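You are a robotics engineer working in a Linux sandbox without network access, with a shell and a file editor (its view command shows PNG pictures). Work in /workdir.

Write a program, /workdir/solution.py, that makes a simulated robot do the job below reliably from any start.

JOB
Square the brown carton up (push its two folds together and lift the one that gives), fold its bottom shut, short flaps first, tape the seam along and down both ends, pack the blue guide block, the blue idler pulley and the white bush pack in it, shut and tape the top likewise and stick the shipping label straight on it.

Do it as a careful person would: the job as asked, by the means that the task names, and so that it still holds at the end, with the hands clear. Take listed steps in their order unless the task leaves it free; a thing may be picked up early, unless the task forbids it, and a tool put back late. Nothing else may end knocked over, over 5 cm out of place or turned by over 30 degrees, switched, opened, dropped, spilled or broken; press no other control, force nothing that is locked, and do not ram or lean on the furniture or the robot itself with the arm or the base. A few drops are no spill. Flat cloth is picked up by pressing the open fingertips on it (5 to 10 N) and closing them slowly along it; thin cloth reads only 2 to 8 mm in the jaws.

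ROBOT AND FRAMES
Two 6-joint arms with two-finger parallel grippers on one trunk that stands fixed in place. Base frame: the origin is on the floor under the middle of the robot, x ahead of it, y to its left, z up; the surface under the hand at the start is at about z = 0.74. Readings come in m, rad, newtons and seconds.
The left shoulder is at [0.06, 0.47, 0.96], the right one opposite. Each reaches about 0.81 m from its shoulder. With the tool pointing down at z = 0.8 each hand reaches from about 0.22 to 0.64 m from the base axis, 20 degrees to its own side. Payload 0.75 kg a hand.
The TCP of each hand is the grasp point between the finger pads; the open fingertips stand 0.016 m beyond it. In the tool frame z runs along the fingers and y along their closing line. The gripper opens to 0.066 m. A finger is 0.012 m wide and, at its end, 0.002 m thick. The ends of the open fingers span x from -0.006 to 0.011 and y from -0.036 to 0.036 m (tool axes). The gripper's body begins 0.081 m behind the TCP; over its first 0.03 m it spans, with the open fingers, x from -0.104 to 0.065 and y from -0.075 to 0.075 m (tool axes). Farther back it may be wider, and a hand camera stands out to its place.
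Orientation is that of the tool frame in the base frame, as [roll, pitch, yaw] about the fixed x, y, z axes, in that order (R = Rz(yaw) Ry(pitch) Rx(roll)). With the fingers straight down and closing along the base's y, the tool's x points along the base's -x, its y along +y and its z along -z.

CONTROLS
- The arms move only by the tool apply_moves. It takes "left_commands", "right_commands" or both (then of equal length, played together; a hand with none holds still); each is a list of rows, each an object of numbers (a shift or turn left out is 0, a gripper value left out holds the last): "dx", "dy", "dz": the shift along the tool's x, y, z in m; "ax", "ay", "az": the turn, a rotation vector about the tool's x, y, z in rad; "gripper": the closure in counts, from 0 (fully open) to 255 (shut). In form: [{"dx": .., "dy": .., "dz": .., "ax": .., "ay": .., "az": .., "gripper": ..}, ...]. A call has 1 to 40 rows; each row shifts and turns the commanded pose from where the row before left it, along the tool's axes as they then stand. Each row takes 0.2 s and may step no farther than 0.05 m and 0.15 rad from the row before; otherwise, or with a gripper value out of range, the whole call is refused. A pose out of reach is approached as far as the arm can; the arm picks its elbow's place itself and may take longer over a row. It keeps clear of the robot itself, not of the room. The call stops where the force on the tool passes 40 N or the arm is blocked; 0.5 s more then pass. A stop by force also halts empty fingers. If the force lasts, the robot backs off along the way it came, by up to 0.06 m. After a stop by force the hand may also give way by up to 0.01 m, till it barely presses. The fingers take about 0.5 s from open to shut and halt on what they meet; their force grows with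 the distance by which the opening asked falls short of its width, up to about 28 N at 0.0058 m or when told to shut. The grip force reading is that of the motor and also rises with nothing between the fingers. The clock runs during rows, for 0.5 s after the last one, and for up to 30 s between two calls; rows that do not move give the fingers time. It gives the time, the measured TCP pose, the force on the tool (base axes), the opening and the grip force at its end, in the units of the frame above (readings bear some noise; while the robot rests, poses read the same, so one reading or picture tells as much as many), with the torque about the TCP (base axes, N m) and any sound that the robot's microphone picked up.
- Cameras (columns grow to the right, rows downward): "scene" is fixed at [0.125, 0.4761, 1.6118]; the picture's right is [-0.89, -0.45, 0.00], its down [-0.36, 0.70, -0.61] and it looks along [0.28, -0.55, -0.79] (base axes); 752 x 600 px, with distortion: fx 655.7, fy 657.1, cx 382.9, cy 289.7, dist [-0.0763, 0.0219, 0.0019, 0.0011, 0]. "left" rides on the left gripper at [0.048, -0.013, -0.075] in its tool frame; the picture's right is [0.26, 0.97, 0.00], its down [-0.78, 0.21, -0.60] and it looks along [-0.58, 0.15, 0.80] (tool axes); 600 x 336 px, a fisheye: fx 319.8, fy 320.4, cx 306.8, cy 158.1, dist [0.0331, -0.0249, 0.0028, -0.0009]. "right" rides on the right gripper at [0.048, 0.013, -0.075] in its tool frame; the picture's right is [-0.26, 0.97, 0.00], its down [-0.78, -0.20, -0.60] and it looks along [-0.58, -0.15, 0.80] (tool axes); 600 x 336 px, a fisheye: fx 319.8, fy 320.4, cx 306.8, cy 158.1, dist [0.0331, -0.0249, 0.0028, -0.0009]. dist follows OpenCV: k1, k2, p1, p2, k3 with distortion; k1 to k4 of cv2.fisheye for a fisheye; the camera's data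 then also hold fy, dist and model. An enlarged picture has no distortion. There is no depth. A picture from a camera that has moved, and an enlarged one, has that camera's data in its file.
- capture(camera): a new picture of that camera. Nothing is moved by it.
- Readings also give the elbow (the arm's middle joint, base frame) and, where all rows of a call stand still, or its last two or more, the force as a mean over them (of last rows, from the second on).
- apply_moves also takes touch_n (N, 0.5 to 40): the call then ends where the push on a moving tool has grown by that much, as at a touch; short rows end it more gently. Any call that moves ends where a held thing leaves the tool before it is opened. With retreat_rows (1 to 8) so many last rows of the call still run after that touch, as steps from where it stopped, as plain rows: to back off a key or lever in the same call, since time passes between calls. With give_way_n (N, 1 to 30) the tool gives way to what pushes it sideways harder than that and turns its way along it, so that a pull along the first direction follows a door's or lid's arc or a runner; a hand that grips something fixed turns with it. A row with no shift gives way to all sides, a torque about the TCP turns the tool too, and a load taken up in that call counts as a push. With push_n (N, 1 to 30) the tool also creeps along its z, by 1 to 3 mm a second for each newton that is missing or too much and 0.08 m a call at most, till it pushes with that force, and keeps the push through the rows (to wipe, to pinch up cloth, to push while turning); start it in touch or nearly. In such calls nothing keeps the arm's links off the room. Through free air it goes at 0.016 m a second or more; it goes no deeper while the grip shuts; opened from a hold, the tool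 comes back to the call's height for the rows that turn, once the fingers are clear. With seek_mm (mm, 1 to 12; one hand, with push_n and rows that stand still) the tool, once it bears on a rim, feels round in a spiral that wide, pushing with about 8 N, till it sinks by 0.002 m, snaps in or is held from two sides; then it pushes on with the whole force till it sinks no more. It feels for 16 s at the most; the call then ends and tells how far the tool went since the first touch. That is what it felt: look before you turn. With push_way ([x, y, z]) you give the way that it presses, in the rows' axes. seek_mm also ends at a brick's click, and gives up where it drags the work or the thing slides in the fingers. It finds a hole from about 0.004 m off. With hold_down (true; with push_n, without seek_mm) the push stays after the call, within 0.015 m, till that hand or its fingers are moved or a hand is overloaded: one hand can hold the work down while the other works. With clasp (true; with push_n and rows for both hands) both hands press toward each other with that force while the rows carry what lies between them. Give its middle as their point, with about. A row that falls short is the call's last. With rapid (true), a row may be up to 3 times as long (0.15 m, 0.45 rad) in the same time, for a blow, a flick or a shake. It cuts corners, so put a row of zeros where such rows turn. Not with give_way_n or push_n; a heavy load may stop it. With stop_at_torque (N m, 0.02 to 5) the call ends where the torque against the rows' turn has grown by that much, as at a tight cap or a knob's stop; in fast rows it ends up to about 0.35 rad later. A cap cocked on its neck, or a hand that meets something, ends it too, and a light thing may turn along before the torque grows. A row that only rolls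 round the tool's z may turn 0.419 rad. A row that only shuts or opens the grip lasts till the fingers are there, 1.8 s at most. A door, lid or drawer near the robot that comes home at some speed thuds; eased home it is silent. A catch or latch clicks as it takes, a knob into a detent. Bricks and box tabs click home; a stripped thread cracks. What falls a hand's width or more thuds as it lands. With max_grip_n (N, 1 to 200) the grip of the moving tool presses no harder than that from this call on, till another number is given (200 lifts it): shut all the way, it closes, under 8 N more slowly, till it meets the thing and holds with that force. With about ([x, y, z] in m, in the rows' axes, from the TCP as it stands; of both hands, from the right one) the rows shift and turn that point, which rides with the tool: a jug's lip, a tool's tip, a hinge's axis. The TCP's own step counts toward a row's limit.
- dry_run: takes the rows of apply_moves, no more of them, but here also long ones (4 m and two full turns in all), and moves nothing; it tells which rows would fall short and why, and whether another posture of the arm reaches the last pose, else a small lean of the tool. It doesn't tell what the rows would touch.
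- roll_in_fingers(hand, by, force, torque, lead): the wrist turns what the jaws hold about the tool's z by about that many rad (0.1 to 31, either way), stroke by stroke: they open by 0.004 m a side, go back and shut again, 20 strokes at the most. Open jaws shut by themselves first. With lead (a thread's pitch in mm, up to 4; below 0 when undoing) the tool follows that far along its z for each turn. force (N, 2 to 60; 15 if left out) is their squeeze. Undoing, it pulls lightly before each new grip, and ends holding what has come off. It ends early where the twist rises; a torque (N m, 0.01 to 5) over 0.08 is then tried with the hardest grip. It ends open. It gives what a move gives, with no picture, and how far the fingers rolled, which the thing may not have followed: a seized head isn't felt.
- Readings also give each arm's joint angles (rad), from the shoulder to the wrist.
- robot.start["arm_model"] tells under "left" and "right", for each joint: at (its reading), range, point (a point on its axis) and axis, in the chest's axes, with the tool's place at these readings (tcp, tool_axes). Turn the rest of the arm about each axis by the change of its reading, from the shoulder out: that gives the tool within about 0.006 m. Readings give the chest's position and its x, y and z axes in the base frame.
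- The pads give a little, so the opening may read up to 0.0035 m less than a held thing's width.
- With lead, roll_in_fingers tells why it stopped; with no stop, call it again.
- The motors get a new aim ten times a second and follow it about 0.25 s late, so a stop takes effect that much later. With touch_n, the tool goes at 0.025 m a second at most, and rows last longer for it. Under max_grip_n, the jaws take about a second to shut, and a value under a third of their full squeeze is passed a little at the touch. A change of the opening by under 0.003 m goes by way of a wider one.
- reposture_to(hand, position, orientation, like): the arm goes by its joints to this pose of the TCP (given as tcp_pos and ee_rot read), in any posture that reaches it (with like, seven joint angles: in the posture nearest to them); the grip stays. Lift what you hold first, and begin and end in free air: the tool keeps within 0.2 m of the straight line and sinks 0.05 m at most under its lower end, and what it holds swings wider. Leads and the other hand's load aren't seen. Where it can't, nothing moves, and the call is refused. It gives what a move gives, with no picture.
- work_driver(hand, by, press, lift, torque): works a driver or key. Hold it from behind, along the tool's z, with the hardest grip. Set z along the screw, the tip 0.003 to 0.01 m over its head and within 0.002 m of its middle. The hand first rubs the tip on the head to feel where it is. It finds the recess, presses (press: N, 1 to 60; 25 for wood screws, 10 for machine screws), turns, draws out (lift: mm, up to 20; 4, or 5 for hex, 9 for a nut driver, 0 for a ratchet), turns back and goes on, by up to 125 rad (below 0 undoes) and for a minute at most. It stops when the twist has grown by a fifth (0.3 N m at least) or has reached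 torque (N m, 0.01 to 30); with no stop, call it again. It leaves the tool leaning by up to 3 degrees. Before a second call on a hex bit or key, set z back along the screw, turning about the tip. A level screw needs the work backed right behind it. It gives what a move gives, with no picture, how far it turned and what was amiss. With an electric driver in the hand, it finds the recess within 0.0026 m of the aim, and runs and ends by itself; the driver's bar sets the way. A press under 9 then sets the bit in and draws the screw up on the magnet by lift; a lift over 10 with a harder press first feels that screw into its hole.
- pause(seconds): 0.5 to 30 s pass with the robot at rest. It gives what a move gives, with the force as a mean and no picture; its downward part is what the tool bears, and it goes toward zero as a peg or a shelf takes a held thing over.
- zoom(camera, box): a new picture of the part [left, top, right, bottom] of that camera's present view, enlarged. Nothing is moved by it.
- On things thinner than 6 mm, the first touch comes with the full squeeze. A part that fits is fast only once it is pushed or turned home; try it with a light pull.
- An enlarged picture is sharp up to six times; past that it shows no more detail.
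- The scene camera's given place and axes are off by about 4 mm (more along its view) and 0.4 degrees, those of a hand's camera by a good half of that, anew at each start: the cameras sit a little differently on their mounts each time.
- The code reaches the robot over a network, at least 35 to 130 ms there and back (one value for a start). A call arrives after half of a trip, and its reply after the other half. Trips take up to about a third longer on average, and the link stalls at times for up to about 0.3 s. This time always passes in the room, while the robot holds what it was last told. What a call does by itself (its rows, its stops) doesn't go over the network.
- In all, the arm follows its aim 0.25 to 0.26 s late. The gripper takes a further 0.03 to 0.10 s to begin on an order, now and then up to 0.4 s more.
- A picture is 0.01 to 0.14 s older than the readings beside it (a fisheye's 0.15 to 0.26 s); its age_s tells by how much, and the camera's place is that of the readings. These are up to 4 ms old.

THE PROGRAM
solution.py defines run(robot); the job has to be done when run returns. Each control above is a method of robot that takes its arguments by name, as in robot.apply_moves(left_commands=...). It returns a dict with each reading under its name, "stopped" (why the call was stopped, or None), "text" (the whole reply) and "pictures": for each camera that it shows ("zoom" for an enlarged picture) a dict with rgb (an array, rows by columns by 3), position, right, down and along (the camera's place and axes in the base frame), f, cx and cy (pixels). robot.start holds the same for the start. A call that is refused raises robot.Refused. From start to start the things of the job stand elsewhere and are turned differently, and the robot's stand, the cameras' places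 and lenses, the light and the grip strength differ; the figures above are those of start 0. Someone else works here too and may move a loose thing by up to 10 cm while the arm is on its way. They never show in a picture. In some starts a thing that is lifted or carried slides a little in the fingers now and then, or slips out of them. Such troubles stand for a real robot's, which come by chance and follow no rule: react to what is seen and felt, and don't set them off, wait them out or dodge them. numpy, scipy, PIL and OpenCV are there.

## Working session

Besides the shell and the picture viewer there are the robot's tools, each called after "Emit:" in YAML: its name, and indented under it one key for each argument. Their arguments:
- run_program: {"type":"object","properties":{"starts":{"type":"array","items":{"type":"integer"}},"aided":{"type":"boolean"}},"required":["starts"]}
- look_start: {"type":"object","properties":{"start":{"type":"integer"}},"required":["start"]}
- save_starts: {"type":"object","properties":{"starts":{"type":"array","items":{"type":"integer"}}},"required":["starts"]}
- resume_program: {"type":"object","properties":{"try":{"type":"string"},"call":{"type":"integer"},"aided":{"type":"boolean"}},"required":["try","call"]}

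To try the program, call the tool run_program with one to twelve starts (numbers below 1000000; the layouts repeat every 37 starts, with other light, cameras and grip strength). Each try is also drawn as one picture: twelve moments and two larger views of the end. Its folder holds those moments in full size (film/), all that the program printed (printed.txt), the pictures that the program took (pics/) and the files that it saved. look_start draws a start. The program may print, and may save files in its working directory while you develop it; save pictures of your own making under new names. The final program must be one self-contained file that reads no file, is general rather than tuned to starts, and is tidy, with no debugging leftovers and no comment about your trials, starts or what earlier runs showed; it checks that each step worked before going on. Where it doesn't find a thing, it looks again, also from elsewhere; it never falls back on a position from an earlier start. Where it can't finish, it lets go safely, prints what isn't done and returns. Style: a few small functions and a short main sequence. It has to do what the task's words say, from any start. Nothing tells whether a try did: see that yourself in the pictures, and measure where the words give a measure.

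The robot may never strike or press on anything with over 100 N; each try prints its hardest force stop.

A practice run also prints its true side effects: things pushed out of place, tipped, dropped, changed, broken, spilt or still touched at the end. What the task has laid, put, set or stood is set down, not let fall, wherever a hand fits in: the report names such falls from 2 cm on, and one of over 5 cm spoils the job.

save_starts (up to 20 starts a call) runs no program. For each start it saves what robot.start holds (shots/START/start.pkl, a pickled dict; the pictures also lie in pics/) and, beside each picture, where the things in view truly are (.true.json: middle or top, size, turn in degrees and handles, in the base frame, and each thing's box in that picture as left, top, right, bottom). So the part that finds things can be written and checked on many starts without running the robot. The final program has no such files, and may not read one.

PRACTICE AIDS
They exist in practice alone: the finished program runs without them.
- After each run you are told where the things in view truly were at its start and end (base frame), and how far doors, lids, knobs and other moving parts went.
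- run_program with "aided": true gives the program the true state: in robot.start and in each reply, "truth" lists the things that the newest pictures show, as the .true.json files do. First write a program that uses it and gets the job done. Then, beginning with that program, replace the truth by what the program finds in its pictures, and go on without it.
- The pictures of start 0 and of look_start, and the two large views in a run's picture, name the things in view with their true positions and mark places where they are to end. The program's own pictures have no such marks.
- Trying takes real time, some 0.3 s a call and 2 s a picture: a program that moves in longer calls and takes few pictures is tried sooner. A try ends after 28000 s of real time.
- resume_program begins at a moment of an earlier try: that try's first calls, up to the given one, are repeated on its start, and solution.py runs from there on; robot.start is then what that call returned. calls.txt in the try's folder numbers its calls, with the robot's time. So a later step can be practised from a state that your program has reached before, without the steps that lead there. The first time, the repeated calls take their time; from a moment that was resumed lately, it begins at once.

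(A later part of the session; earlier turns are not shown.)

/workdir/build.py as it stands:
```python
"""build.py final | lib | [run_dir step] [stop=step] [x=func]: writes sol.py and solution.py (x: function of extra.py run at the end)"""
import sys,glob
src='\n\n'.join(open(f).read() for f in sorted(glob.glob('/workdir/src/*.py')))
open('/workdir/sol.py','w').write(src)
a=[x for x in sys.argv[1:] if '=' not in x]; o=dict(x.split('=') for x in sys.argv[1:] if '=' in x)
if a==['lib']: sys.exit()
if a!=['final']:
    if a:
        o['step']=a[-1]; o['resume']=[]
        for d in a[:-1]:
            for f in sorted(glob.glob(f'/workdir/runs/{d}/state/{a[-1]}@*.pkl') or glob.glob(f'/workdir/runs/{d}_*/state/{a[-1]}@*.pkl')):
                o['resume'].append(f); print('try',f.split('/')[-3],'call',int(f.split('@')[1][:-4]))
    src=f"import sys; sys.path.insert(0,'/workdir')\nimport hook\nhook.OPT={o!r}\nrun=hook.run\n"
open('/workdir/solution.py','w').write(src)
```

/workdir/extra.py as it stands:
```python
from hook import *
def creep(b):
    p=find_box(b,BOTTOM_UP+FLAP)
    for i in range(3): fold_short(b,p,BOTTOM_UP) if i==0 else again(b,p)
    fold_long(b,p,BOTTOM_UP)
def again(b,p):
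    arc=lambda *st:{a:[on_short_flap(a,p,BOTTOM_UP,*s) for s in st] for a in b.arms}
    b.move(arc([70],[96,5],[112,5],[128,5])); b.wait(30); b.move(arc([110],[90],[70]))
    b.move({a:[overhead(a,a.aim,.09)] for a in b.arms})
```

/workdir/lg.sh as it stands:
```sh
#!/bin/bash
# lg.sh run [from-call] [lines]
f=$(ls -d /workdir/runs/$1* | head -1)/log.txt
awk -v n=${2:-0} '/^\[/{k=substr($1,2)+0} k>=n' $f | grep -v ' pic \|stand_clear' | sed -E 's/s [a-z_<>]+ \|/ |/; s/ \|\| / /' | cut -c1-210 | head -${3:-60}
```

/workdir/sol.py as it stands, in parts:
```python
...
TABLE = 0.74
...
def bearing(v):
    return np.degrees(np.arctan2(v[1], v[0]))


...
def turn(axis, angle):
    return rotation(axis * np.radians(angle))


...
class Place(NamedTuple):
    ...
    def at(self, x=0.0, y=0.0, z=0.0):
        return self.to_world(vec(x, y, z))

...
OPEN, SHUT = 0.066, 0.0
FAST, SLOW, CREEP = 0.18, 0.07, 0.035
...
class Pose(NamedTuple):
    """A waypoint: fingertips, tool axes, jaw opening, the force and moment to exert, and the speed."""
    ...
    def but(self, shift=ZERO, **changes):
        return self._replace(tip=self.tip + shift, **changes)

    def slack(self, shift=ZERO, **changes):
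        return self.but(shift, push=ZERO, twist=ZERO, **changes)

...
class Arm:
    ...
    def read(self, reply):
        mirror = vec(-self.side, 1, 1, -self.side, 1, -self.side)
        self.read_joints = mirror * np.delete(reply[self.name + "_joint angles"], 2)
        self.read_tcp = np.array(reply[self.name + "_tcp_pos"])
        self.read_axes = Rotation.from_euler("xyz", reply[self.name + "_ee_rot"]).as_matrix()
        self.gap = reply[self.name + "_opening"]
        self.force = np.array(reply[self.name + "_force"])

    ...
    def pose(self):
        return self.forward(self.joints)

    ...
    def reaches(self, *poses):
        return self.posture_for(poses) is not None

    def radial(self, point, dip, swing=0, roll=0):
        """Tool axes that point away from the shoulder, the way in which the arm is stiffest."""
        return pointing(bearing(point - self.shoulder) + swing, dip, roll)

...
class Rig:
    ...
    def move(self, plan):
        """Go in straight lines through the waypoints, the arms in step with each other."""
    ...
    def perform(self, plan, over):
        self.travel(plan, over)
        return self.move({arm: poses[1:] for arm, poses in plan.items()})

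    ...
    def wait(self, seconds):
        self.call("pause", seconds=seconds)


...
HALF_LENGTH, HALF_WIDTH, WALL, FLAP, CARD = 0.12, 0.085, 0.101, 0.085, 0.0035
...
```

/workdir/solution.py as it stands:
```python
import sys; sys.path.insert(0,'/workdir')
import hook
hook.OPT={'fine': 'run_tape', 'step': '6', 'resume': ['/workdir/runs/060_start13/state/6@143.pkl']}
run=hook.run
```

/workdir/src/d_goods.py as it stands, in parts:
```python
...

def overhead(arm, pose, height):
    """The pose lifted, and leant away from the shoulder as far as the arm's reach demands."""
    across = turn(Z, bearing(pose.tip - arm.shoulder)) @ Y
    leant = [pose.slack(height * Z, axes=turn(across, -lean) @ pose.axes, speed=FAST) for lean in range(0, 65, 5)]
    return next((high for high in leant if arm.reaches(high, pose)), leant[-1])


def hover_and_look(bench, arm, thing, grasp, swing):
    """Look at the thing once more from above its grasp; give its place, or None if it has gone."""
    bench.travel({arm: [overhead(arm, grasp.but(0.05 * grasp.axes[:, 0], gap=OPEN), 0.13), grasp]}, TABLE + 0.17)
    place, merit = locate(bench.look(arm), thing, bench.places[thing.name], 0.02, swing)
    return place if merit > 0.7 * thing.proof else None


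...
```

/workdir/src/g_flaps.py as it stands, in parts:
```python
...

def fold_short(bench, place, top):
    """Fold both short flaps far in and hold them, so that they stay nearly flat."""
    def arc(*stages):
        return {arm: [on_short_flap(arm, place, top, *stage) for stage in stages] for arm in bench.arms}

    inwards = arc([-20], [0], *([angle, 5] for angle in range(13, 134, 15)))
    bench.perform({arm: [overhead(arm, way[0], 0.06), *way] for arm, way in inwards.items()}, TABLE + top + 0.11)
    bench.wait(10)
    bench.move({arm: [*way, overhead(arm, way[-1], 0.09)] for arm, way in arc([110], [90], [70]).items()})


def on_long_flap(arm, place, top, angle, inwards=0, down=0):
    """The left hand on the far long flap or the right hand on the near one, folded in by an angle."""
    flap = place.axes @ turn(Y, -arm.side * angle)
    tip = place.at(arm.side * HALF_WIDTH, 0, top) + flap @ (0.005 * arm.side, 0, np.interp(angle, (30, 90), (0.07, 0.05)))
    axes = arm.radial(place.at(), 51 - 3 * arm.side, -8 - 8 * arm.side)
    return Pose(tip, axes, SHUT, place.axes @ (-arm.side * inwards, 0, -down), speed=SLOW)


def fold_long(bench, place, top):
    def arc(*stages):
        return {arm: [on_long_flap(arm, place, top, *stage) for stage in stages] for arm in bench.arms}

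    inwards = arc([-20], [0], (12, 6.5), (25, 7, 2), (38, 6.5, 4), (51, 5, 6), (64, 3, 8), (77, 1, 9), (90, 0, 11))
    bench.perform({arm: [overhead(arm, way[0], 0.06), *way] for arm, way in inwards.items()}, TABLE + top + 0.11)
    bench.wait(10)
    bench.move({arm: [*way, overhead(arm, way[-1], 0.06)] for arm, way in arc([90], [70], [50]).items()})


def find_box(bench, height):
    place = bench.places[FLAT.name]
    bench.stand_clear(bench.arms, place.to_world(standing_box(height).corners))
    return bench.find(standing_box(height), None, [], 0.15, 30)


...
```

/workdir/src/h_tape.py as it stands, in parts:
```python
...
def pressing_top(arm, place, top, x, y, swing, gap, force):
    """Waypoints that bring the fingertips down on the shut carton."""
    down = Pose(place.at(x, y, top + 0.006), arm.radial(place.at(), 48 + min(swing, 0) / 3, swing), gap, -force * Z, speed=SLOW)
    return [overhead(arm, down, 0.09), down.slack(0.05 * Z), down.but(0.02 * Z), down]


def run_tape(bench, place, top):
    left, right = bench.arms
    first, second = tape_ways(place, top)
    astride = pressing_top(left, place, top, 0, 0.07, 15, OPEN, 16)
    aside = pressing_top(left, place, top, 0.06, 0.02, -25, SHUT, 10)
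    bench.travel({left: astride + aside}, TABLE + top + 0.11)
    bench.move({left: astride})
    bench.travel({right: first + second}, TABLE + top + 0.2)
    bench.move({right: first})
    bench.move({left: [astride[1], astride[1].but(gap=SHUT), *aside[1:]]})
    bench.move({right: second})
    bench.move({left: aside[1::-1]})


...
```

```bash
cd /workdir && python3 - <<'E'
s=open('src/g_flaps.py').read()
a=s.index('def fold_short'); b=s.index('def on_long_flap'); c=s.index('def fold_long'); d=s.index('def find_box')
s=s[:a]+s[b:c]+'''def fold_pair(bench, on_flap, place, top, inwards, outwards):
    """Fold two facing flaps in together, hold them while the creases set, and let them rise."""
    ways = {arm: within_reach(arm, [on_flap(arm, place, top, *stage) for stage in inwards + outwards]) for arm in bench.arms}
    bench.perform({arm: [overhead(arm, way[0], 0.06), *way[:len(inwards)]] for arm, way in ways.items()}, TABLE + top + 0.11)
    bench.wait(10)
    bench.move({arm: [*way[len(inwards):], overhead(arm, way[-1], 0.08)] for arm, way in ways.items()})


def fold_short(bench, place, top):
    fold_pair(bench, on_short_flap, place, top, [[-20], [0], *([angle, 5] for angle in range(13, 134, 15))], [[110], [90], [70]])


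def fold_long(bench, place, top):
    inwards = [[-20], [0], (12, 6.5), (25, 7, 2), (38, 6.5, 4), (51, 5, 6), (64, 3, 8), (77, 1, 9), (90, 0, 11)]
    fold_pair(bench, on_long_flap, place, top, inwards, [[90], [70], [50]])


'''+s[d:]
open('src/g_flaps.py','w').write(s)
s=open('src/d_goods.py').read()
a=s.index('def overhead'); b=s.index('def hover_and_look')
s=s[:a]+'''def within_reach(arm, poses, *then):
    """The poses, leant away from the shoulder as far as the arm's reach demands."""
    across = turn(Z, bearing(poses[0].tip - arm.shoulder)) @ Y
    options = ([pose.but(axes=turn(across, -lean) @ pose.axes) for pose in poses] for lean in range(0, 65, 4))
    return next((leant for leant in options if arm.reaches(*leant, *then)), poses)


def overhead(arm, pose, height):
    return within_reach(arm, [pose.slack(height * Z, speed=FAST)], pose)[0]


'''+s[b:]
open('src/d_goods.py','w').write(s)
s=open('src/h_tape.py').read()
s=s.replace("    return [overhead(arm, down, 0.09), down.slack(0.05 * Z), down.but(0.02 * Z), down]","    return within_reach(arm, [down.slack(0.09 * Z), down.slack(0.05 * Z), down.but(0.02 * Z), down])")
open('src/h_tape.py','w').write(s)
E
python3 build.py 060 6 fine=run_tape
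```

```text
try 060_start13 call 143
```

Emit:
resume_program:
  try: "060_start13"
  call: 143
  aided: true

```text
start 13: the program ran to its end; ended at 415 s after 34 calls; force stops 0; side effects: carton is still touched; carton front bottom is still touched; tape gun is still touched; carton back bottom is still touched; picture: runs/064_start13/film.png
truly, at the start (base frame, m): brown carton middle [0.354, -0.172, 0.742], turned 7.0 degrees; blue guide block middle [0.335, 0.077, 0.754], turned 50.0 degrees; brown carton inside top [0.359, -0.217, 0.828], turned 7.0 degrees; blue idler pulley middle [0.42, 0.301, 0.753], turned 165.0 degrees; white bush pack middle [0.368, 0.185, 0.755], turned 169.0 degrees; shipping label middle [0.546, 0.1, 0.815], turned -70.0 degrees; brown carton left wall middle [0.319, -0.176, 0.749], turned to 2.0 degrees (shut 90.0, open 0.0); brown carton left bottom flap middle [0.33, -0.266, 0.749], turned to 0.0 degrees (shut 90.0, open 0.0); brown carton front bottom flap middle [0.365, -0.265, 0.742], turned to 0.0 degrees (shut 90.0, open 0.0); brown carton left top flap middle [0.309, -0.087, 0.749], turned to 0.0 degrees (shut 90.0, open 0.0); brown carton front top flap middle [0.343, -0.079, 0.742], turned to 0.0 degrees (shut 90.0, open 0.0); brown carton back wall middle [0.523, -0.152, 0.752], turned to 178.0 degrees (shut 90.0, open 0.0); brown carton back bottom flap middle [0.534, -0.245, 0.752], turned to 0.0 degrees (shut 90.0, open 0.0); brown carton back top flap middle [0.512, -0.059, 0.752], turned to 0.0 degrees (shut 90.0, open 0.0); red tape gun middle [0.413, -0.453, 0.769], turned 17.0 degrees; label feeder middle [0.571, 0.109, 0.777], turned -70.0 degrees
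truly, at the end (base frame, m): brown carton middle [0.317, -0.22, 0.876], turned -42.0 degrees; blue guide block middle [0.424, 0.439, 0.754], turned 90.0 degrees; blue idler pulley middle [0.42, 0.301, 0.753], turned 165.0 degrees; white bush pack middle [0.306, 0.437, 0.755], turned 180.0 degrees; shipping label middle [0.546, 0.1, 0.815], turned -70.0 degrees; brown carton left bottom flap middle [0.318, -0.104, 0.923], turned to 88.1 degrees (shut 90.0, open 0.0); red tape gun middle [0.483, -0.617, 0.87], turned 0.0 degrees; brown carton front bottom flap middle [0.34, -0.195, 0.954], turned to 50.4 degrees (shut 90.0, open 0.0); brown carton left wall middle [0.285, -0.075, 0.875], turned to 89.3 degrees (shut 90.0, open 0.0); brown carton back bottom flap middle [0.409, -0.121, 0.942], turned to 66.8 degrees (shut 90.0, open 0.0); brown carton right bottom flap middle [0.435, -0.208, 0.922], turned to 88.7 degrees (shut 90.0, open 0.0); brown carton back wall middle [0.435, -0.092, 0.873], turned to 90.7 degrees (shut 90.0, open 0.0); brown carton left top flap middle [0.285, -0.077, 0.785], turned to 1.2 degrees (shut 90.0, open 0.0); brown carton front top flap middle [0.316, -0.222, 0.783], turned to -0.7 degrees (shut 90.0, open 0.0); brown carton right wall middle [0.467, -0.238, 0.875], turned to 89.3 degrees (shut 90.0, open 0.0); brown carton back top flap middle [0.425, -0.103, 0.781], turned to 16.1 degrees (shut 90.0, open 0.0)
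truly, parts that move: brown carton left wall turns from 90 (shut) to 0 (open) degrees: 2 at the start, 2 to 92.4 on the way, 89.3 at the end; brown carton left bottom flap turns from 90 (shut) to 0 (open) degrees: 0 at the start, 0 to 137.4 on the way, 88.1 at the end; brown carton front bottom flap turns from 90 (shut) to 0 (open) degrees: 0 at the start, -0.3 to 90.3 on the way, 50.4 at the end; brown carton left top flap turns from 90 (shut) to 0 (open) degrees: 0 at the start, 0 to 1.2 on the way, 1.2 at the end; brown carton front top flap turns from 90 (shut) to 0 (open) degrees: 0 at the start, -0.8 to 10 on the way, -0.7 at the end; brown carton back wall turns from 90 (shut) to 0 (open) degrees: 178 at the start, 87.6 to 178 on the way, 90.7 at the end; brown carton back bottom flap turns from 90 (shut) to 0 (open) degrees: 0 at the start, -0.6 to 66.8 on the way, 66.8 at the end; brown carton back top flap turns from 90 (shut) to 0 (open) degrees: 0 at the start, -1.8 to 16.1 on the way, 16.1 at the end
FAILED step 7 call 177 415s: the right hand cannot work at [ 0.245 -0.077  1.186] C 376,-156,875 y48 up-91 p-0 w89 bb66 fb50 lb88 lt1 rb88
```

```bash
cd /workdir && ./lg.sh 064 151 40; ls runs/064*/my | tr '\n' ' '
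```

```text
[151] 343 | l 351,-98,1027 e -0,1,-0 f -2,7,-3 o0 | r 450,-209,1030 e 2,-2,3 f -2,-1,-2 o0 C 400,-152,876 y40 up-90 p0 w92 bt-1 lb83 lt1 rb86
    see carton272 400,-156 y40.5 m0.53 ERR -0,-4 y0.1
[155] 357 | l 491,-80,1050 e 4,2,-1 f -6,6,-1 o0 | r 314,-234,1058 e 1,-4,7 f 2,2,2 o0 C 400,-152,876 y40 up-90 p0 w92 bt-1 lb83 lt1 rb86
[156] 362 | l 453,-114,918 e 26,19,-14 f 4,3,9 o0 | r 373,-180,934 e -1,-2,2 f -3,-2,15 o0 C 384,-167,876 y43 up-90 p-0 w89 bb32 bt-1 fb90 ft10 lb90 lt1 rb90
[158] 375 | l 431,-130,1052 e 1,0,1 f -4,6,-1 o0 | r 372,-183,1055 e 3,-1,3 f -0,0,-1 o0 C 364,-190,876 y55 up-90 p0 w88 bb15 bt-1 fb53 ft1 lb88 lt1 rb88
    see carton187 364,-194 y54.0 m0.49 ERR -1,-4 y-0.5
===== 7 tape the bottom
    see carton207 366,-195 y54.0 m0.53 ERR 2,-5 y-0.5
[167] 394 | r 434,-568,946 e 2,-3,5 f -0,0,0 o66 C 364,-190,876 y55 up-90 p0 w88 bb15 fb53 ft1 rb88
    see tape gun53 518,-608 y0.0 m0.71 ERR 4,-2 y0.0
[170] 401 | r 452,-635,867 e 4,0,2 f -0,-1,2 o50 C 364,-190,876 y55 up-90 p-0 w88 fb53 ft1 rb88
[171] 404 | r 456,-636,746 e 7,-1,1 f -1,2,2 o50 <gun 36,-20,2 -31,-3,-62 t0> C 364,-190,876 y55 up-90 p-0 w88 ft1 rb88
[172] 407 | r 452,-635,845 e 3,-0,-0 f -0,-1,-7 o22 <gun 37,-20,5 -26,-3,-64 t4> C 364,-190,876 y55 up-90 p-0 w88 fb53 ft1 rb88
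[173] 411 | l 307,-157,1027 e -2,-3,4 f -2,7,-1 o66 | r 452,-636,847 e 4,-1,2 f 1,-1,-7 o22 <gun 37,-19,4 -26,-2,-64 t4> C 364,-190,876 y55 up-90 p0 w88 bb15 bt-1 fb53 ft1 lb88 lt1 rb88
[174] 412 | l 307,-157,1028 e -2,-3,5 f -3,7,-2 o66 | r 453,-637,847 e 5,-1,2 f 1,0,-6 o22 <gun 36,-20,4 -27,-3,-65 t4> C 364,-190,876 y55 up-90 p0 w88 bb15 bt-1 fb53 ft1 lb88 lt1 rb88
[175] 413 | l 308,-157,983 e -2,-3,0 f 2,-8,3 o65 | r 453,-637,848 e 5,-2,3 f 0,-0,-6 o22 <gun 36,-20,5 -27,-2,-65 t4> C 366,-187,877 y55 up-90 p-0 w88 bb15 fb53 ft1 lb88 lt1 rb88
[176] 414 | l 289,-160,943 e -20,-7,-10 f -1,-9,16 o65 | r 453,-637,848 e 5,-2,3 f 1,-0,-6 o22 <gun 37,-20,5 -27,-2,-65 t4> C 373,-161,878 y50 up-92 p-1 w88 bb57 fb53 ft1 lb88 lt1 rb88
[177] 415 | l 289,-161,931 e -20,-7,-2 f -5,-2,23 o64 | r 453,-637,848 e 5,-2,3 f 0,-1,-7 o22 <gun 37,-20,5 -26,-2,-65 t4> C 376,-156,875 y48 up-91 p-0 w89 bb66 fb50 lb88 lt1 rb88
    595,-331,1165  0.14 [-0.   0.5  0.6  0.8  1.6 -0.6] 0.14 [-0.   0.5  0.6 -2.3 -1.6  2.5]
    651,-372,1012 
    643,-366,952 
    627,-355,952  0.19 [-0.1  1.   0.7  1.2  1.7 -0.6] 0.14 [-0.1  1.   0.7 -1.9 -1.7  2.5]
    627,-355,952  0.19 [-0.1  1.   0.7  1.2  1.7 -0.6] 0.14 [-0.1  1.   0.7 -1.9 -1.7  2.5]
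    627,-355,992  0.13 [-0.1  1.   0.6  1.2  1.7 -0.5] 0.10 [-0.1  1.   0.6 -1.9 -1.7  2.6]
    580,-321,1077  0.62 [-0.   0.5  1.1  0.9  1.5 -0.8] 0.39 [-0.   0.5  1.1 -2.2 -1.5  2.3]
    504,-265,1120  1.07 [ 0.2 -0.   1.6  0.6  1.  -0.9] 0.58 [ 0.2 -0.   1.6 -2.5 -1.   2.2]
    428,-210,1120  1.27 [ 0.4 -0.2  1.7  0.5  0.9 -0.7] 0.44 [ 0.4 -0.2  1.7 -2.7 -0.9  2.5]
    254,-84,1119  1.24 [ 1.4 -0.2  1.8 -0.7  0.9  0.5] 0.39 [ 1.4 -0.2  1.8  2.5 -0.9 -2.6]
    188,-36,1085  0.92 [ 1.7  0.1  1.7 -1.1  1.3  0.7] 0.58 [ 1.7  0.1  1.7  2.  -1.3 -2.4]
    149,-8,1031  0.72 [ 1.8  0.3  1.7 -1.3  1.5  0.8] 0.38 [ 1.8  0.3  1.7  1.8 -1.5 -2.4]
    149,-8,973  0.76 [ 1.8  0.4  1.7 -1.3  1.4  0.9] 0.43 [ 1.8  0.4  1.7  1.8 -1.4 -2.2]
    141,-2,973  0.74 [ 1.8  0.5  1.7 -1.3  1.4  0.9] 0.41 [ 1.8  0.5  1.7  1.8 -1.4 -2.2]
    170,-23,1047  1.08 [ 1.7  0.1  1.8 -1.   1.1  0.9] 0.75 [ 1.7  0.1  1.8  2.1 -1.1 -2.2]
    195,-41,1109  1.23 [ 1.5 -0.1  1.8 -0.6  0.9  0.7] 0.50 [ 1.5 -0.1  1.8  2.5 -0.9 -2.4]
    245,-77,1186  1.10 [ 1.2 -0.2  1.6 -0.3  1.   0.3] 0.11 [ 1.2 -0.2  1.6  2.9 -1.  -2.8]
FAILED step 7 call 177 415s: the right hand cannot work at [ 0.245 -0.077  1.186] C 376,-156,875 y48 up-91 p-0 w89 bb66 fb50 lb88 lt1 rb88
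Traceback (most recent call last):
  File "/workdir/hook.py", line 106, in run
    log('=====',i,steps[i][0]); steps[i][1](b)
                                ~~~~~~~~~~~^^^
147_scene.pkl 147_scene.png 154_scene.pkl 154_scene.png 161_scene.pkl 161_scene.png 165_scene.pkl 165_scene.png 169_right.pkl 169_right.png 
```

```bash
cd /workdir && python3 - <<'E'
s=open('src/g_flaps.py').read()
a=s.index('def on_long_flap'); d=s.index('def find_box')
s=s[:a]+'''def on_long_flap(arm, place, top, angle, inwards=0, down=0, radius=None):
    """The left hand on the far long flap or the right hand on the near one, folded in by an angle."""
    flap = place.axes @ turn(Y, -arm.side * angle)
    tip = place.at(arm.side * HALF_WIDTH, 0, top) + flap @ (0.005 * arm.side, 0, radius or np.interp(angle, (40, 90), (0.068, 0.055)))
    axes = arm.radial(place.at(), 49 - 5 * arm.side, -8 - 8 * arm.side)
    return Pose(tip, axes, SHUT, place.axes @ (-arm.side * inwards, 0, -down), speed=SLOW)


def fold_pair(bench, on_flap, place, top, stages):
    """Fold two facing flaps in, hold them while the creases set, and let them rise in the last three stages."""
    ways = {arm: within_reach(arm, [on_flap(arm, place, top, *stage) for stage in own]) for arm, own in zip(bench.arms, stages)}
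    bench.perform({arm: [overhead(arm, way[0], 0.06), *way[:-3]] for arm, way in ways.items()}, TABLE + top + 0.11)
    bench.wait(10)
    bench.move({arm: [*way[-3:], overhead(arm, way[-1], 0.08)] for arm, way in ways.items()})


def fold_short(bench, place, top):
    stages = [[-20], [0], *([angle, 5] for angle in range(13, 134, 15)), [110], [90], [70]]
    fold_pair(bench, on_short_flap, place, top, [stages, stages])


def fold_long(bench, place, top):
    """Each hand in turn folds its flap while the other one backs the carton up."""
    arc = [(0, 0, 0), (10, 6.5, 0), (25, 7.5, 2), (38, 6.5, 4), (51, 5, 6), (64, 3, 8), (77, 1, 9), (90, 0, 10)]
    rise = [[90], [70], [50]]
    left = [[-20], [-15], *arc, arc[-1], *((90, inwards, 10) for _, inwards, _ in arc), *rise]
    right = [[-20], (-70, 0, 0, 0.02), *((0, inwards, 0, -0.008) for _, inwards, _ in arc), (-20, 0, 0, 0.04), *arc, *rise]
    fold_pair(bench, on_long_flap, place, top, [left, right])


'''+s[d:]
open('src/g_flaps.py','w').write(s)
E
python3 build.py 060 6 fine=run_tape,fold_long
```

```text
try 060_start13 call 143
```

Emit:
resume_program:
  try: "060_start13"
  call: 143
  aided: true

```text
start 13: the program ran to its end; ended at 433 s after 55 calls; force stops 0; side effects: carton back bottom is still touched; tape gun is still touched; picture: runs/065_start13/film.png
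truly, at the start (base frame, m): brown carton middle [0.354, -0.172, 0.742], turned 7.0 degrees; blue guide block middle [0.335, 0.077, 0.754], turned 50.0 degrees; brown carton inside top [0.359, -0.217, 0.828], turned 7.0 degrees; blue idler pulley middle [0.42, 0.301, 0.753], turned 165.0 degrees; white bush pack middle [0.368, 0.185, 0.755], turned 169.0 degrees; shipping label middle [0.546, 0.1, 0.815], turned -70.0 degrees; brown carton left wall middle [0.319, -0.176, 0.749], turned to 2.0 degrees (shut 90.0, open 0.0); brown carton left bottom flap middle [0.33, -0.266, 0.749], turned to 0.0 degrees (shut 90.0, open 0.0); brown carton front bottom flap middle [0.365, -0.265, 0.742], turned to 0.0 degrees (shut 90.0, open 0.0); brown carton left top flap middle [0.309, -0.087, 0.749], turned to 0.0 degrees (shut 90.0, open 0.0); brown carton front top flap middle [0.343, -0.079, 0.742], turned to 0.0 degrees (shut 90.0, open 0.0); brown carton back wall middle [0.523, -0.152, 0.752], turned to 178.0 degrees (shut 90.0, open 0.0); brown carton back bottom flap middle [0.534, -0.245, 0.752], turned to 0.0 degrees (shut 90.0, open 0.0); brown carton back top flap middle [0.512, -0.059, 0.752], turned to 0.0 degrees (shut 90.0, open 0.0); red tape gun middle [0.413, -0.453, 0.769], turned 17.0 degrees; label feeder middle [0.571, 0.109, 0.777], turned -70.0 degrees
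truly, at the end (base frame, m): brown carton middle [0.39, -0.17, 0.876], turned -40.0 degrees; blue guide block middle [0.424, 0.439, 0.754], turned 90.0 degrees; brown carton inside top [0.446, -0.103, 0.921], turned -40.0 degrees; blue idler pulley middle [0.42, 0.301, 0.753], turned 165.0 degrees; white bush pack middle [0.306, 0.437, 0.755], turned 180.0 degrees; shipping label middle [0.546, 0.1, 0.815], turned -70.0 degrees; brown carton left bottom flap middle [0.387, -0.056, 0.923], turned to 90.1 degrees (shut 90.0, open 0.0); red tape gun middle [0.484, -0.617, 0.87], turned 0.0 degrees; brown carton left wall middle [0.355, -0.027, 0.876], turned to 87.7 degrees (shut 90.0, open 0.0); brown carton back bottom flap middle [0.479, -0.074, 0.927], turned to 90.3 degrees (shut 90.0, open 0.0); brown carton front bottom flap middle [0.391, -0.169, 0.97], turned to 1.4 degrees (shut 90.0, open 0.0); brown carton back wall middle [0.506, -0.04, 0.876], turned to 92.3 degrees (shut 90.0, open 0.0); brown carton right bottom flap middle [0.51, -0.154, 0.923], turned to 90.0 degrees (shut 90.0, open 0.0); brown carton left top flap middle [0.355, -0.027, 0.786], turned to 1.1 degrees (shut 90.0, open 0.0); brown carton front top flap middle [0.391, -0.168, 0.783], turned to 2.2 degrees (shut 90.0, open 0.0); brown carton back top flap middle [0.507, -0.04, 0.783], turned to -0.6 degrees (shut 90.0, open 0.0)
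truly, parts that move: brown carton left wall turns from 90 (shut) to 0 (open) degrees: 2 at the start, 2 to 92.4 on the way, 87.7 at the end; brown carton left bottom flap turns from 90 (shut) to 0 (open) degrees: 0 at the start, 0 to 137.4 on the way, 90.1 at the end; brown carton front bottom flap turns from 90 (shut) to 0 (open) degrees: 0 at the start, -0.5 to 5.7 on the way, 1.4 at the end; brown carton left top flap turns from 90 (shut) to 0 (open) degrees: 0 at the start, 0 to 1.2 on the way, 1.1 at the end; brown carton front top flap turns from 90 (shut) to 0 (open) degrees: 0 at the start, -0.6 to 2.2 on the way, 2.2 at the end; brown carton back wall turns from 90 (shut) to 0 (open) degrees: 178 at the start, 87.6 to 178 on the way, 92.3 at the end; brown carton back bottom flap turns from 90 (shut) to 0 (open) degrees: 0 at the start, -0.5 to 90.3 on the way, 90.3 at the end; brown carton back top flap turns from 90 (shut) to 0 (open) degrees: 0 at the start, -1.2 to 3.8 on the way, -0.6 at the end
FAILED step 7 call 198 433s: the right hand cannot work at [0.339 0.017 1.186] C 448,-105,876 y50 up-90 p0 w88 bb90 fb1 ft2 lb90 lt1 rb90
```

```bash
cd /workdir && ./lg.sh 065 151 80
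```

```text
[151] 343 | l 352,-98,1027 e 0,2,-0 f -3,7,-2 o0 | r 450,-209,1029 e 2,-3,2 f -2,-0,-1 o0 C 400,-152,876 y40 up-90 p0 w92 bt-1 lb83 lt1 rb86
    see carton272 400,-156 y40.5 m0.54 ERR -0,-4 y0.1
[155] 358 | l 491,-82,1050 e 5,1,1 f -0,1,2 o0 | r 315,-233,1055 e 0,-4,6 f 2,1,1 o0 C 400,-152,876 y40 up-90 p0 w92 bt-1 lb83 lt1 rb86
[156] 359 | l 490,-81,991 e 4,1,2 f 1,-0,1 o0 | r 316,-231,993 e 2,-2,3 f 0,0,1 o0 C 400,-152,876 y40 up-90 p0 w92 bt-1 lb83 lt1 rb86
[157] 361 | l 484,-86,992 e 3,-0,1 f 2,-3,1 o0 | r 322,-226,932 e 2,-1,3 f -0,0,2 o0 C 400,-152,876 y40 up-90 p-0 w92 bt-1 lb83 rb86
[158] 362 | l 473,-98,997 e 4,-1,2 f 5,-4,1 o0 | r 334,-215,922 e 2,-1,3 f -2,-2,0 o0 C 403,-150,876 y41 up-90 p0 w91 lb82 lt1 rb86
[159] 363 | l 461,-108,996 e 2,-3,1 f 8,-1,3 o0 | r 336,-214,924 e 4,1,5 f -6,-6,-1 o0 C 404,-148,877 y41 up-90 p0 w90 bb13 lb82 lt1 rb86
[160] 364 | l 448,-117,988 e 2,-1,-2 f 10,-4,6 o0 | r 336,-213,925 e 5,2,6 f -5,-5,-1 o0 C 404,-146,876 y42 up-90 p0 w89 bb27 lb83 lt1 rb86
[161] 365 | l 448,-118,985 e 12,7,2 f 10,-1,6 o0 | r 337,-213,925 e 5,1,6 f -6,-5,-0 o0 C 404,-146,876 y42 up-90 p-0 w89 bb29 lb83 rb86
[162] 366 | l 438,-126,971 e 9,6,-1 f 7,0,6 o0 | r 337,-212,926 e 5,2,7 f -5,-4,1 o0 C 404,-145,876 y42 up-90 p-0 w89 bb48 lb86 rb87
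[163] 367 | l 429,-131,952 e 5,4,-7 f 4,-1,7 o0 | r 337,-212,926 e 6,3,7 f -2,-1,-0 o0 C 404,-144,876 y43 up-90 p-0 w90 bb71 lb88 rb88
[164] 368 | l 425,-133,935 e 3,4,-10 f 3,-2,6 o0 | r 338,-212,926 e 6,2,7 f 0,1,1 o0 C 404,-143,876 y43 up-90 p0 w90 bb88 lb89 lt1 rb89
[165] 369 | l 423,-137,933 e 1,-0,1 f 1,-2,14 o0 | r 339,-213,926 e 7,1,7 f 1,0,1 o0 C 404,-143,876 y43 up-90 p0 w90 bb90 lb90 lt1 rb90
[166] 370 | l 423,-137,933 e 1,-0,1 f 1,-2,14 o0 | r 324,-224,968 e 3,-1,5 f -0,0,-2 o0 C 404,-143,876 y43 up-90 p0 w90 bb90 lb90 lt1 rb90
[167] 372 | l 423,-137,934 e 1,-1,2 f 2,-2,16 o0 | r 331,-215,1000 e -0,-1,5 f -1,-1,-2 o0 C 404,-143,876 y43 up-90 p0 w90 bb90 lb90 lt1 rb90
[168] 373 | l 391,-155,925 e -32,-18,-7 f 2,-1,12 o0 | r 344,-208,999 e 3,-1,4 f -4,-3,-1 o0 C 403,-143,876 y43 up-90 p0 w90 bb90 fb5 lb91 lt1 rb91
[169] 374 | l 382,-155,912 e -40,-19,-20 f 1,-2,4 o0 | r 358,-196,994 e 4,-1,3 f -3,-2,0 o0 C 422,-125,876 y44 up-90 p-0 w90 bb85 bt1 lb90 lt1 rb89
[170] 375 | l 384,-152,910 e -39,-16,-22 f -1,4,2 o0 | r 367,-188,985 e 3,-2,2 f -4,-3,-0 o0 C 426,-116,876 y47 up-90 p0 w88 bb85 bt1 fb2 lb91 lt1 rb89
[171] 376 | l 390,-149,908 e -33,-13,-24 f -1,1,4 o0 | r 372,-183,969 e 1,-3,-3 f -3,-3,-1 o0 C 432,-111,876 y49 up-90 p0 w88 bb86 bt3 fb2 lb91 lt1 rb89
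[172] 377 | l 394,-146,907 e -29,-9,-25 f -5,4,4 o0 | r 375,-181,952 e -1,-4,-6 f -0,1,2 o0 C 435,-108,876 y49 up-90 p0 w88 bb86 bt3 fb1 lb92 lt1 rb89
[173] 378 | l 404,-140,907 e -19,-4,-25 f -3,4,3 o0 | r 375,-180,936 e -3,-5,-9 f 0,0,2 o0 C 444,-102,876 y50 up-90 p0 w88 bb86 bt3 fb1 lb92 lt1 rb89
[174] 378 | l 411,-138,907 e -12,-1,-25 f -2,-0,2 o0 | r 374,-182,922 e -3,-7,-10 f -0,-0,1 o0 C 450,-99,876 y50 up-90 p0 w88 bb87 bt3 fb1 lb92 lt1 rb89
[176] 390 | l 416,-139,914 e -7,-2,-18 f -2,1,0 o0 | r 376,-179,925 e -1,-4,-7 f -0,0,-1 o0 C 451,-100,876 y50 up-90 p0 w88 bb83 bt2 fb1 lb89 lt1 rb89
[177] 391 | l 423,-135,948 e 0,1,-4 f 0,0,-2 o0 | r 380,-177,956 e 2,-2,4 f -0,0,-3 o0 C 450,-102,876 y50 up-90 p0 w88 bb59 bt1 fb1 lb87 lt1 rb89
[178] 392 | l 428,-130,967 e -1,1,-6 f 0,-1,-1 o0 | r 373,-181,978 e 2,-1,5 f 1,1,-2 o0 C 450,-102,876 y50 up-90 p0 w88 bb51 bt1 fb1 lb87 lt1 rb88
[179] 393 | l 429,-131,1055 e -0,0,2 f -5,6,-2 o0 | r 372,-183,1056 e 1,-2,3 f 0,0,-2 o0 C 450,-102,876 y50 up-90 p0 w88 bb51 bt1 fb1 lb87 lt1 rb88
    see carton187 448,-106 y49.0 m0.76 ERR -2,-4 y-1.4
===== 7 tape the bottom
    see carton207 446,-113 y47.5 m0.78 ERR -4,-11 y-2.9
[188] 412 | r 434,-567,944 e 2,-2,3 f -3,1,0 o66 C 450,-102,876 y50 up-90 p0 w88 fb1 rb88
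    see tape gun53 520,-606 y0.5 m0.72 ERR 6,-0 y0.5
[191] 419 | r 453,-634,867 e 3,0,2 f -1,1,1 o50 C? 450,-102,876 y50 up-90 p0 w88
[192] 422 | r 456,-634,747 e 5,0,2 f -1,0,1 o50 <gun 35,-18,3 -32,-2,-61 t0> C? 450,-102,876 y50 up-90 p0 w88
[193] 425 | r 455,-636,848 e 4,-2,3 f -0,-1,-6 o22 <gun 34,-20,5 -28,-2,-65 t5> C? 450,-102,876 y50 up-90 p0 w88
[194] 428 | l 393,-69,1028 e -1,-3,5 f -2,4,-1 o66 | r 455,-636,849 e 5,-2,4 f 0,-1,-7 o22 <gun 35,-19,5 -27,-2,-65 t5> C 450,-102,876 y50 up-90 p0 w88 bb51 fb1 lb87 lt1 rb88
[195] 429 | l 393,-69,1029 e -1,-3,6 f -2,4,0 o66 | r 456,-636,849 e 6,-2,4 f 0,-1,-6 o22 <gun 34,-19,5 -28,-3,-65 t5> C 450,-102,876 y50 up-90 p0 w88 bb51 fb1 lb87 lt1 rb88
[196] 430 | l 394,-66,987 e -0,-0,4 f 1,-1,2 o66 | r 456,-636,849 e 6,-2,4 f 1,-1,-6 o22 <gun 34,-19,5 -28,-2,-65 t5> C 450,-102,876 y50 up-90 p0 w88 bb51 fb1 lb87 lt1 rb88
[197] 432 | l 391,-62,932 e -3,4,-21 f 2,-4,8 o65 | r 456,-636,849 e 6,-2,4 f -1,-1,-7 o22 <gun 35,-19,4 -27,-2,-66 t5> C 449,-102,877 y50 up-90 p-0 w88 bb90 bt1 fb1 lb90 lt1 rb90
[198] 433 | l 391,-66,932 e -3,0,-1 f -4,4,24 o66 | r 456,-637,850 e 6,-3,5 f 1,-0,-6 o22 <gun 34,-20,5 -28,-2,-65 t5> C 448,-105,876 y50 up-90 p0 w88 bb90 fb1 ft2 lb90 lt1 rb90
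    658,-275,1165 
    709,-322,1012 
    702,-315,952 
    687,-302,952 
    687,-302,952 
    687,-302,992 
    644,-263,1077  0.22 [ 0.1  0.7  0.7  0.9  1.4 -0.5] 0.22 [ 0.1  0.7  0.7 -2.3 -1.4  2.6]
    575,-199,1120  0.71 [ 0.4  0.3  1.2  0.4  1.  -0.6] 0.38 [ 0.4  0.3  1.2 -2.7 -1.   2.6]
    506,-136,1120  0.88 [ 0.6  0.1  1.4  0.3  0.8 -0.3] 0.22 [ 0.6  0.1  1.4 -2.9 -0.8  2.8]
    347,10,1119  0.82 [ 1.2  0.2  1.3 -0.6  1.   0.4] 0.30 [ 1.2  0.2  1.3  2.5 -1.  -2.7]
    287,65,1085  0.65 [ 1.5  0.5  1.1 -1.1  1.3  0.5] 0.38 [ 1.5  0.5  1.1  2.1 -1.3 -2.6]
    252,97,1031  0.48 [ 1.6  0.7  1.  -1.3  1.4  0.5] 0.34 [ 1.6  0.7  1.   1.8 -1.4 -2.7]
    252,97,973  0.42 [ 1.6  0.8  1.1 -1.3  1.4  0.6] 0.42 [ 1.6  0.8  1.1  1.8 -1.4 -2.5]
    245,104,973  0.39 [ 1.6  0.8  1.  -1.3  1.4  0.6] 0.39 [ 1.6  0.8  1.   1.8 -1.4 -2.6]
    271,80,1047  0.72 [ 1.5  0.5  1.2 -0.9  1.1  0.7] 0.55 [ 1.5  0.5  1.2  2.2 -1.1 -2.5]
    294,59,1109  0.72 [ 1.3  0.3  1.2 -0.6  1.   0.6] 0.42 [ 1.3  0.3  1.2  2.6 -1.  -2.6]
    339,17,1186  0.55 [ 1.1  0.2  1.  -0.3  1.1  0.3] 0.10 [ 1.1  0.2  1.   2.9 -1.1 -2.8]
FAILED step 7 call 198 433s: the right hand cannot work at [0.339 0.017 1.186] C 448,-105,876 y50 up-90 p0 w88 bb90 fb1 ft2 lb90 lt1 rb90
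Traceback (most recent call last):
  File "/workdir/hook.py", line 106, in run
    log('=====',i,steps[i][0]); steps[i][1](b)
                                ~~~~~~~~~~~^^^
  File "/workdir/sol.py", line 1188, in <lambda>
    ("fold the bottom", lambda b: close_flaps(b, BOTTOM_UP)), ("tape the bottom", lambda b: tape_seam(b, BOTTOM_UP))]
                                                                                            ~~~~~~~~~^^^^^^^^^^^^^^
  File "/workdir/sol.py", line 1181, in tape_seam
    run_tape(bench, place, top)
    ~~~~~~~~^^^^^^^^^^^^^^^^^^^
  File "/workdir/sol.py", line 1171, in run_tape
    bench.travel({right: first + second}, TABLE + top + 0.2)
    ~~~~~~~~~~~~^^^^^^^^^^^^^^^^^^^^^^^^^^^^^^^^^^^^^^^^^^^^
  File "/workdir/sol.py", line 378, in travel
    if not self.play({arm: arm.orders_to(poses, over) for arm, poses in plan.items()}):
                           ~~~~~~~~~~~~~^^^^^^^^^^^^^
  File "/workdir/hook.py", line 117, in ot_
    try: return _ot(a,poses,over)
                ~~~^^^^^^^^^^^^^^
  File "/workdir/sol.py", line 321, in orders_to
    raise Failed(f"the {self.name} hand cannot work at {poses[-1].tip.round(3)}")
sol.Failed: the right hand cannot work at [0.339 0.017 1.186]
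```

```bash
cd /workdir && python3 - <<'E'
s=open('src/g_flaps.py').read()
a=s.index('def fold_long'); d=s.index('def find_box')
s=s[:a]+'''def fold_long(bench, place, top):
    """Each hand in turn folds its flap while the other one backs the opposite wall up."""
    arc = [(0, 0, 0), (10, 6, 0), (25, 7.5, 2), (38, 7, 4), (51, 5.5, 6), (64, 3.5, 7), (77, 1.5, 8), (90, 0, 9)]
    folding = [[-20], [-15], *arc, [90], [70], [45]]
    beside = [[-20], (-70, 0, 0, 0.02), (0, 0, 0, -0.008)]
    backing = [*beside, *((0, inwards, 0, -0.008) for _, inwards, _ in arc[1:]), *beside[::-1]]
    fold_pair(bench, on_long_flap, place, top, [folding, backing], 4)
    fold_pair(bench, on_long_flap, place, top, [backing, folding], 4)


'''+s[d:]
s=s.replace("top, stages):","top, stages, seconds):").replace("bench.wait(10)","bench.wait(seconds)").replace("[stages, stages])","[stages, stages], 10)")
open('src/g_flaps.py','w').write(s)
s=open('src/h_tape.py').read()
s=s.replace("OPEN, 16)","OPEN, 18)").replace("0.06, 0.02, -25, SHUT, 10)","0.065, 0.02, -25, SHUT, 16)")
open('src/h_tape.py','w').write(s)
E
sed -i "s/grep -v ' pic \\\\|stand_clear'/grep -v ' pic \\\\|stand_clear' | sed '\/^Traceback\/,\$d'/" lg.sh; cat lg.sh
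python3 build.py 060 6 fine=run_tape
```

```text
#!/bin/bash
# lg.sh run [from-call] [lines]
f=$(ls -d /workdir/runs/$1* | head -1)/log.txt
awk -v n=${2:-0} '/^\[/{k=substr($1,2)+0} k>=n' $f | grep -v ' pic \|stand_clear' | sed '/^Traceback/,$d' | sed -E 's/s [a-z_<>]+ \|/ |/; s/ \|\| / /' | cut -c1-210 | head -${3:-60}
try 060_start13 call 143
```

Emit:
resume_program:
  try: "060_start13"
  call: 143
  aided: true

```text
start 13: the program ran to its end; ended at 506 s after 72 calls; force stops 0; side effects: none; picture: runs/066_start13/film.png
truly, at the start (base frame, m): brown carton middle [0.354, -0.172, 0.742], turned 7.0 degrees; blue guide block middle [0.335, 0.077, 0.754], turned 50.0 degrees; brown carton inside top [0.359, -0.217, 0.828], turned 7.0 degrees; blue idler pulley middle [0.42, 0.301, 0.753], turned 165.0 degrees; white bush pack middle [0.368, 0.185, 0.755], turned 169.0 degrees; shipping label middle [0.546, 0.1, 0.815], turned -70.0 degrees; brown carton left wall middle [0.319, -0.176, 0.749], turned to 2.0 degrees (shut 90.0, open 0.0); brown carton left bottom flap middle [0.33, -0.266, 0.749], turned to 0.0 degrees (shut 90.0, open 0.0); brown carton front bottom flap middle [0.365, -0.265, 0.742], turned to 0.0 degrees (shut 90.0, open 0.0); brown carton left top flap middle [0.309, -0.087, 0.749], turned to 0.0 degrees (shut 90.0, open 0.0); brown carton front top flap middle [0.343, -0.079, 0.742], turned to 0.0 degrees (shut 90.0, open 0.0); brown carton back wall middle [0.523, -0.152, 0.752], turned to 178.0 degrees (shut 90.0, open 0.0); brown carton back bottom flap middle [0.534, -0.245, 0.752], turned to 0.0 degrees (shut 90.0, open 0.0); brown carton back top flap middle [0.512, -0.059, 0.752], turned to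 0.0 degrees (shut 90.0, open 0.0); red tape gun middle [0.413, -0.453, 0.769], turned 17.0 degrees; label feeder middle [0.571, 0.109, 0.777], turned -70.0 degrees
truly, at the end (base frame, m): brown carton middle [0.332, -0.211, 0.876], turned -48.0 degrees; blue guide block middle [0.424, 0.439, 0.754], turned 90.0 degrees; brown carton inside top [0.396, -0.153, 0.921], turned -48.0 degrees; blue idler pulley middle [0.42, 0.301, 0.753], turned 165.0 degrees; white bush pack middle [0.306, 0.437, 0.755], turned 180.0 degrees; shipping label middle [0.546, 0.1, 0.815], turned -70.0 degrees; red tape gun middle [0.5, -0.623, 0.769], turned 0.0 degrees
truly, parts that move: brown carton left wall turns from 90 (shut) to 0 (open) degrees: 2 at the start, 2 to 92.4 on the way, 89.3 at the end; brown carton left bottom flap turns from 90 (shut) to 0 (open) degrees: 0 at the start, 0 to 137.3 on the way, 90 at the end; brown carton front bottom flap turns from 90 (shut) to 0 (open) degrees: 0 at the start, -0.3 to 90.3 on the way, 90.2 at the end; brown carton left top flap turns from 90 (shut) to 0 (open) degrees: 0 at the start, 0 to 1.2 on the way, 1.1 at the end; brown carton front top flap turns from 90 (shut) to 0 (open) degrees: 0 at the start, 0 to 5.3 on the way, 2 at the end; brown carton back wall turns from 90 (shut) to 0 (open) degrees: 178 at the start, 87.6 to 178 on the way, 90.7 at the end; brown carton back bottom flap turns from 90 (shut) to 0 (open) degrees: 0 at the start, -0.5 to 90.3 on the way, 90.3 at the end; brown carton back top flap turns from 90 (shut) to 0 (open) degrees: 0 at the start, -3.1 to 0.7 on the way, 0.2 at the end
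DONE 506s call 215 C? 397,-153,876 y42 up-90 p0 w89
```

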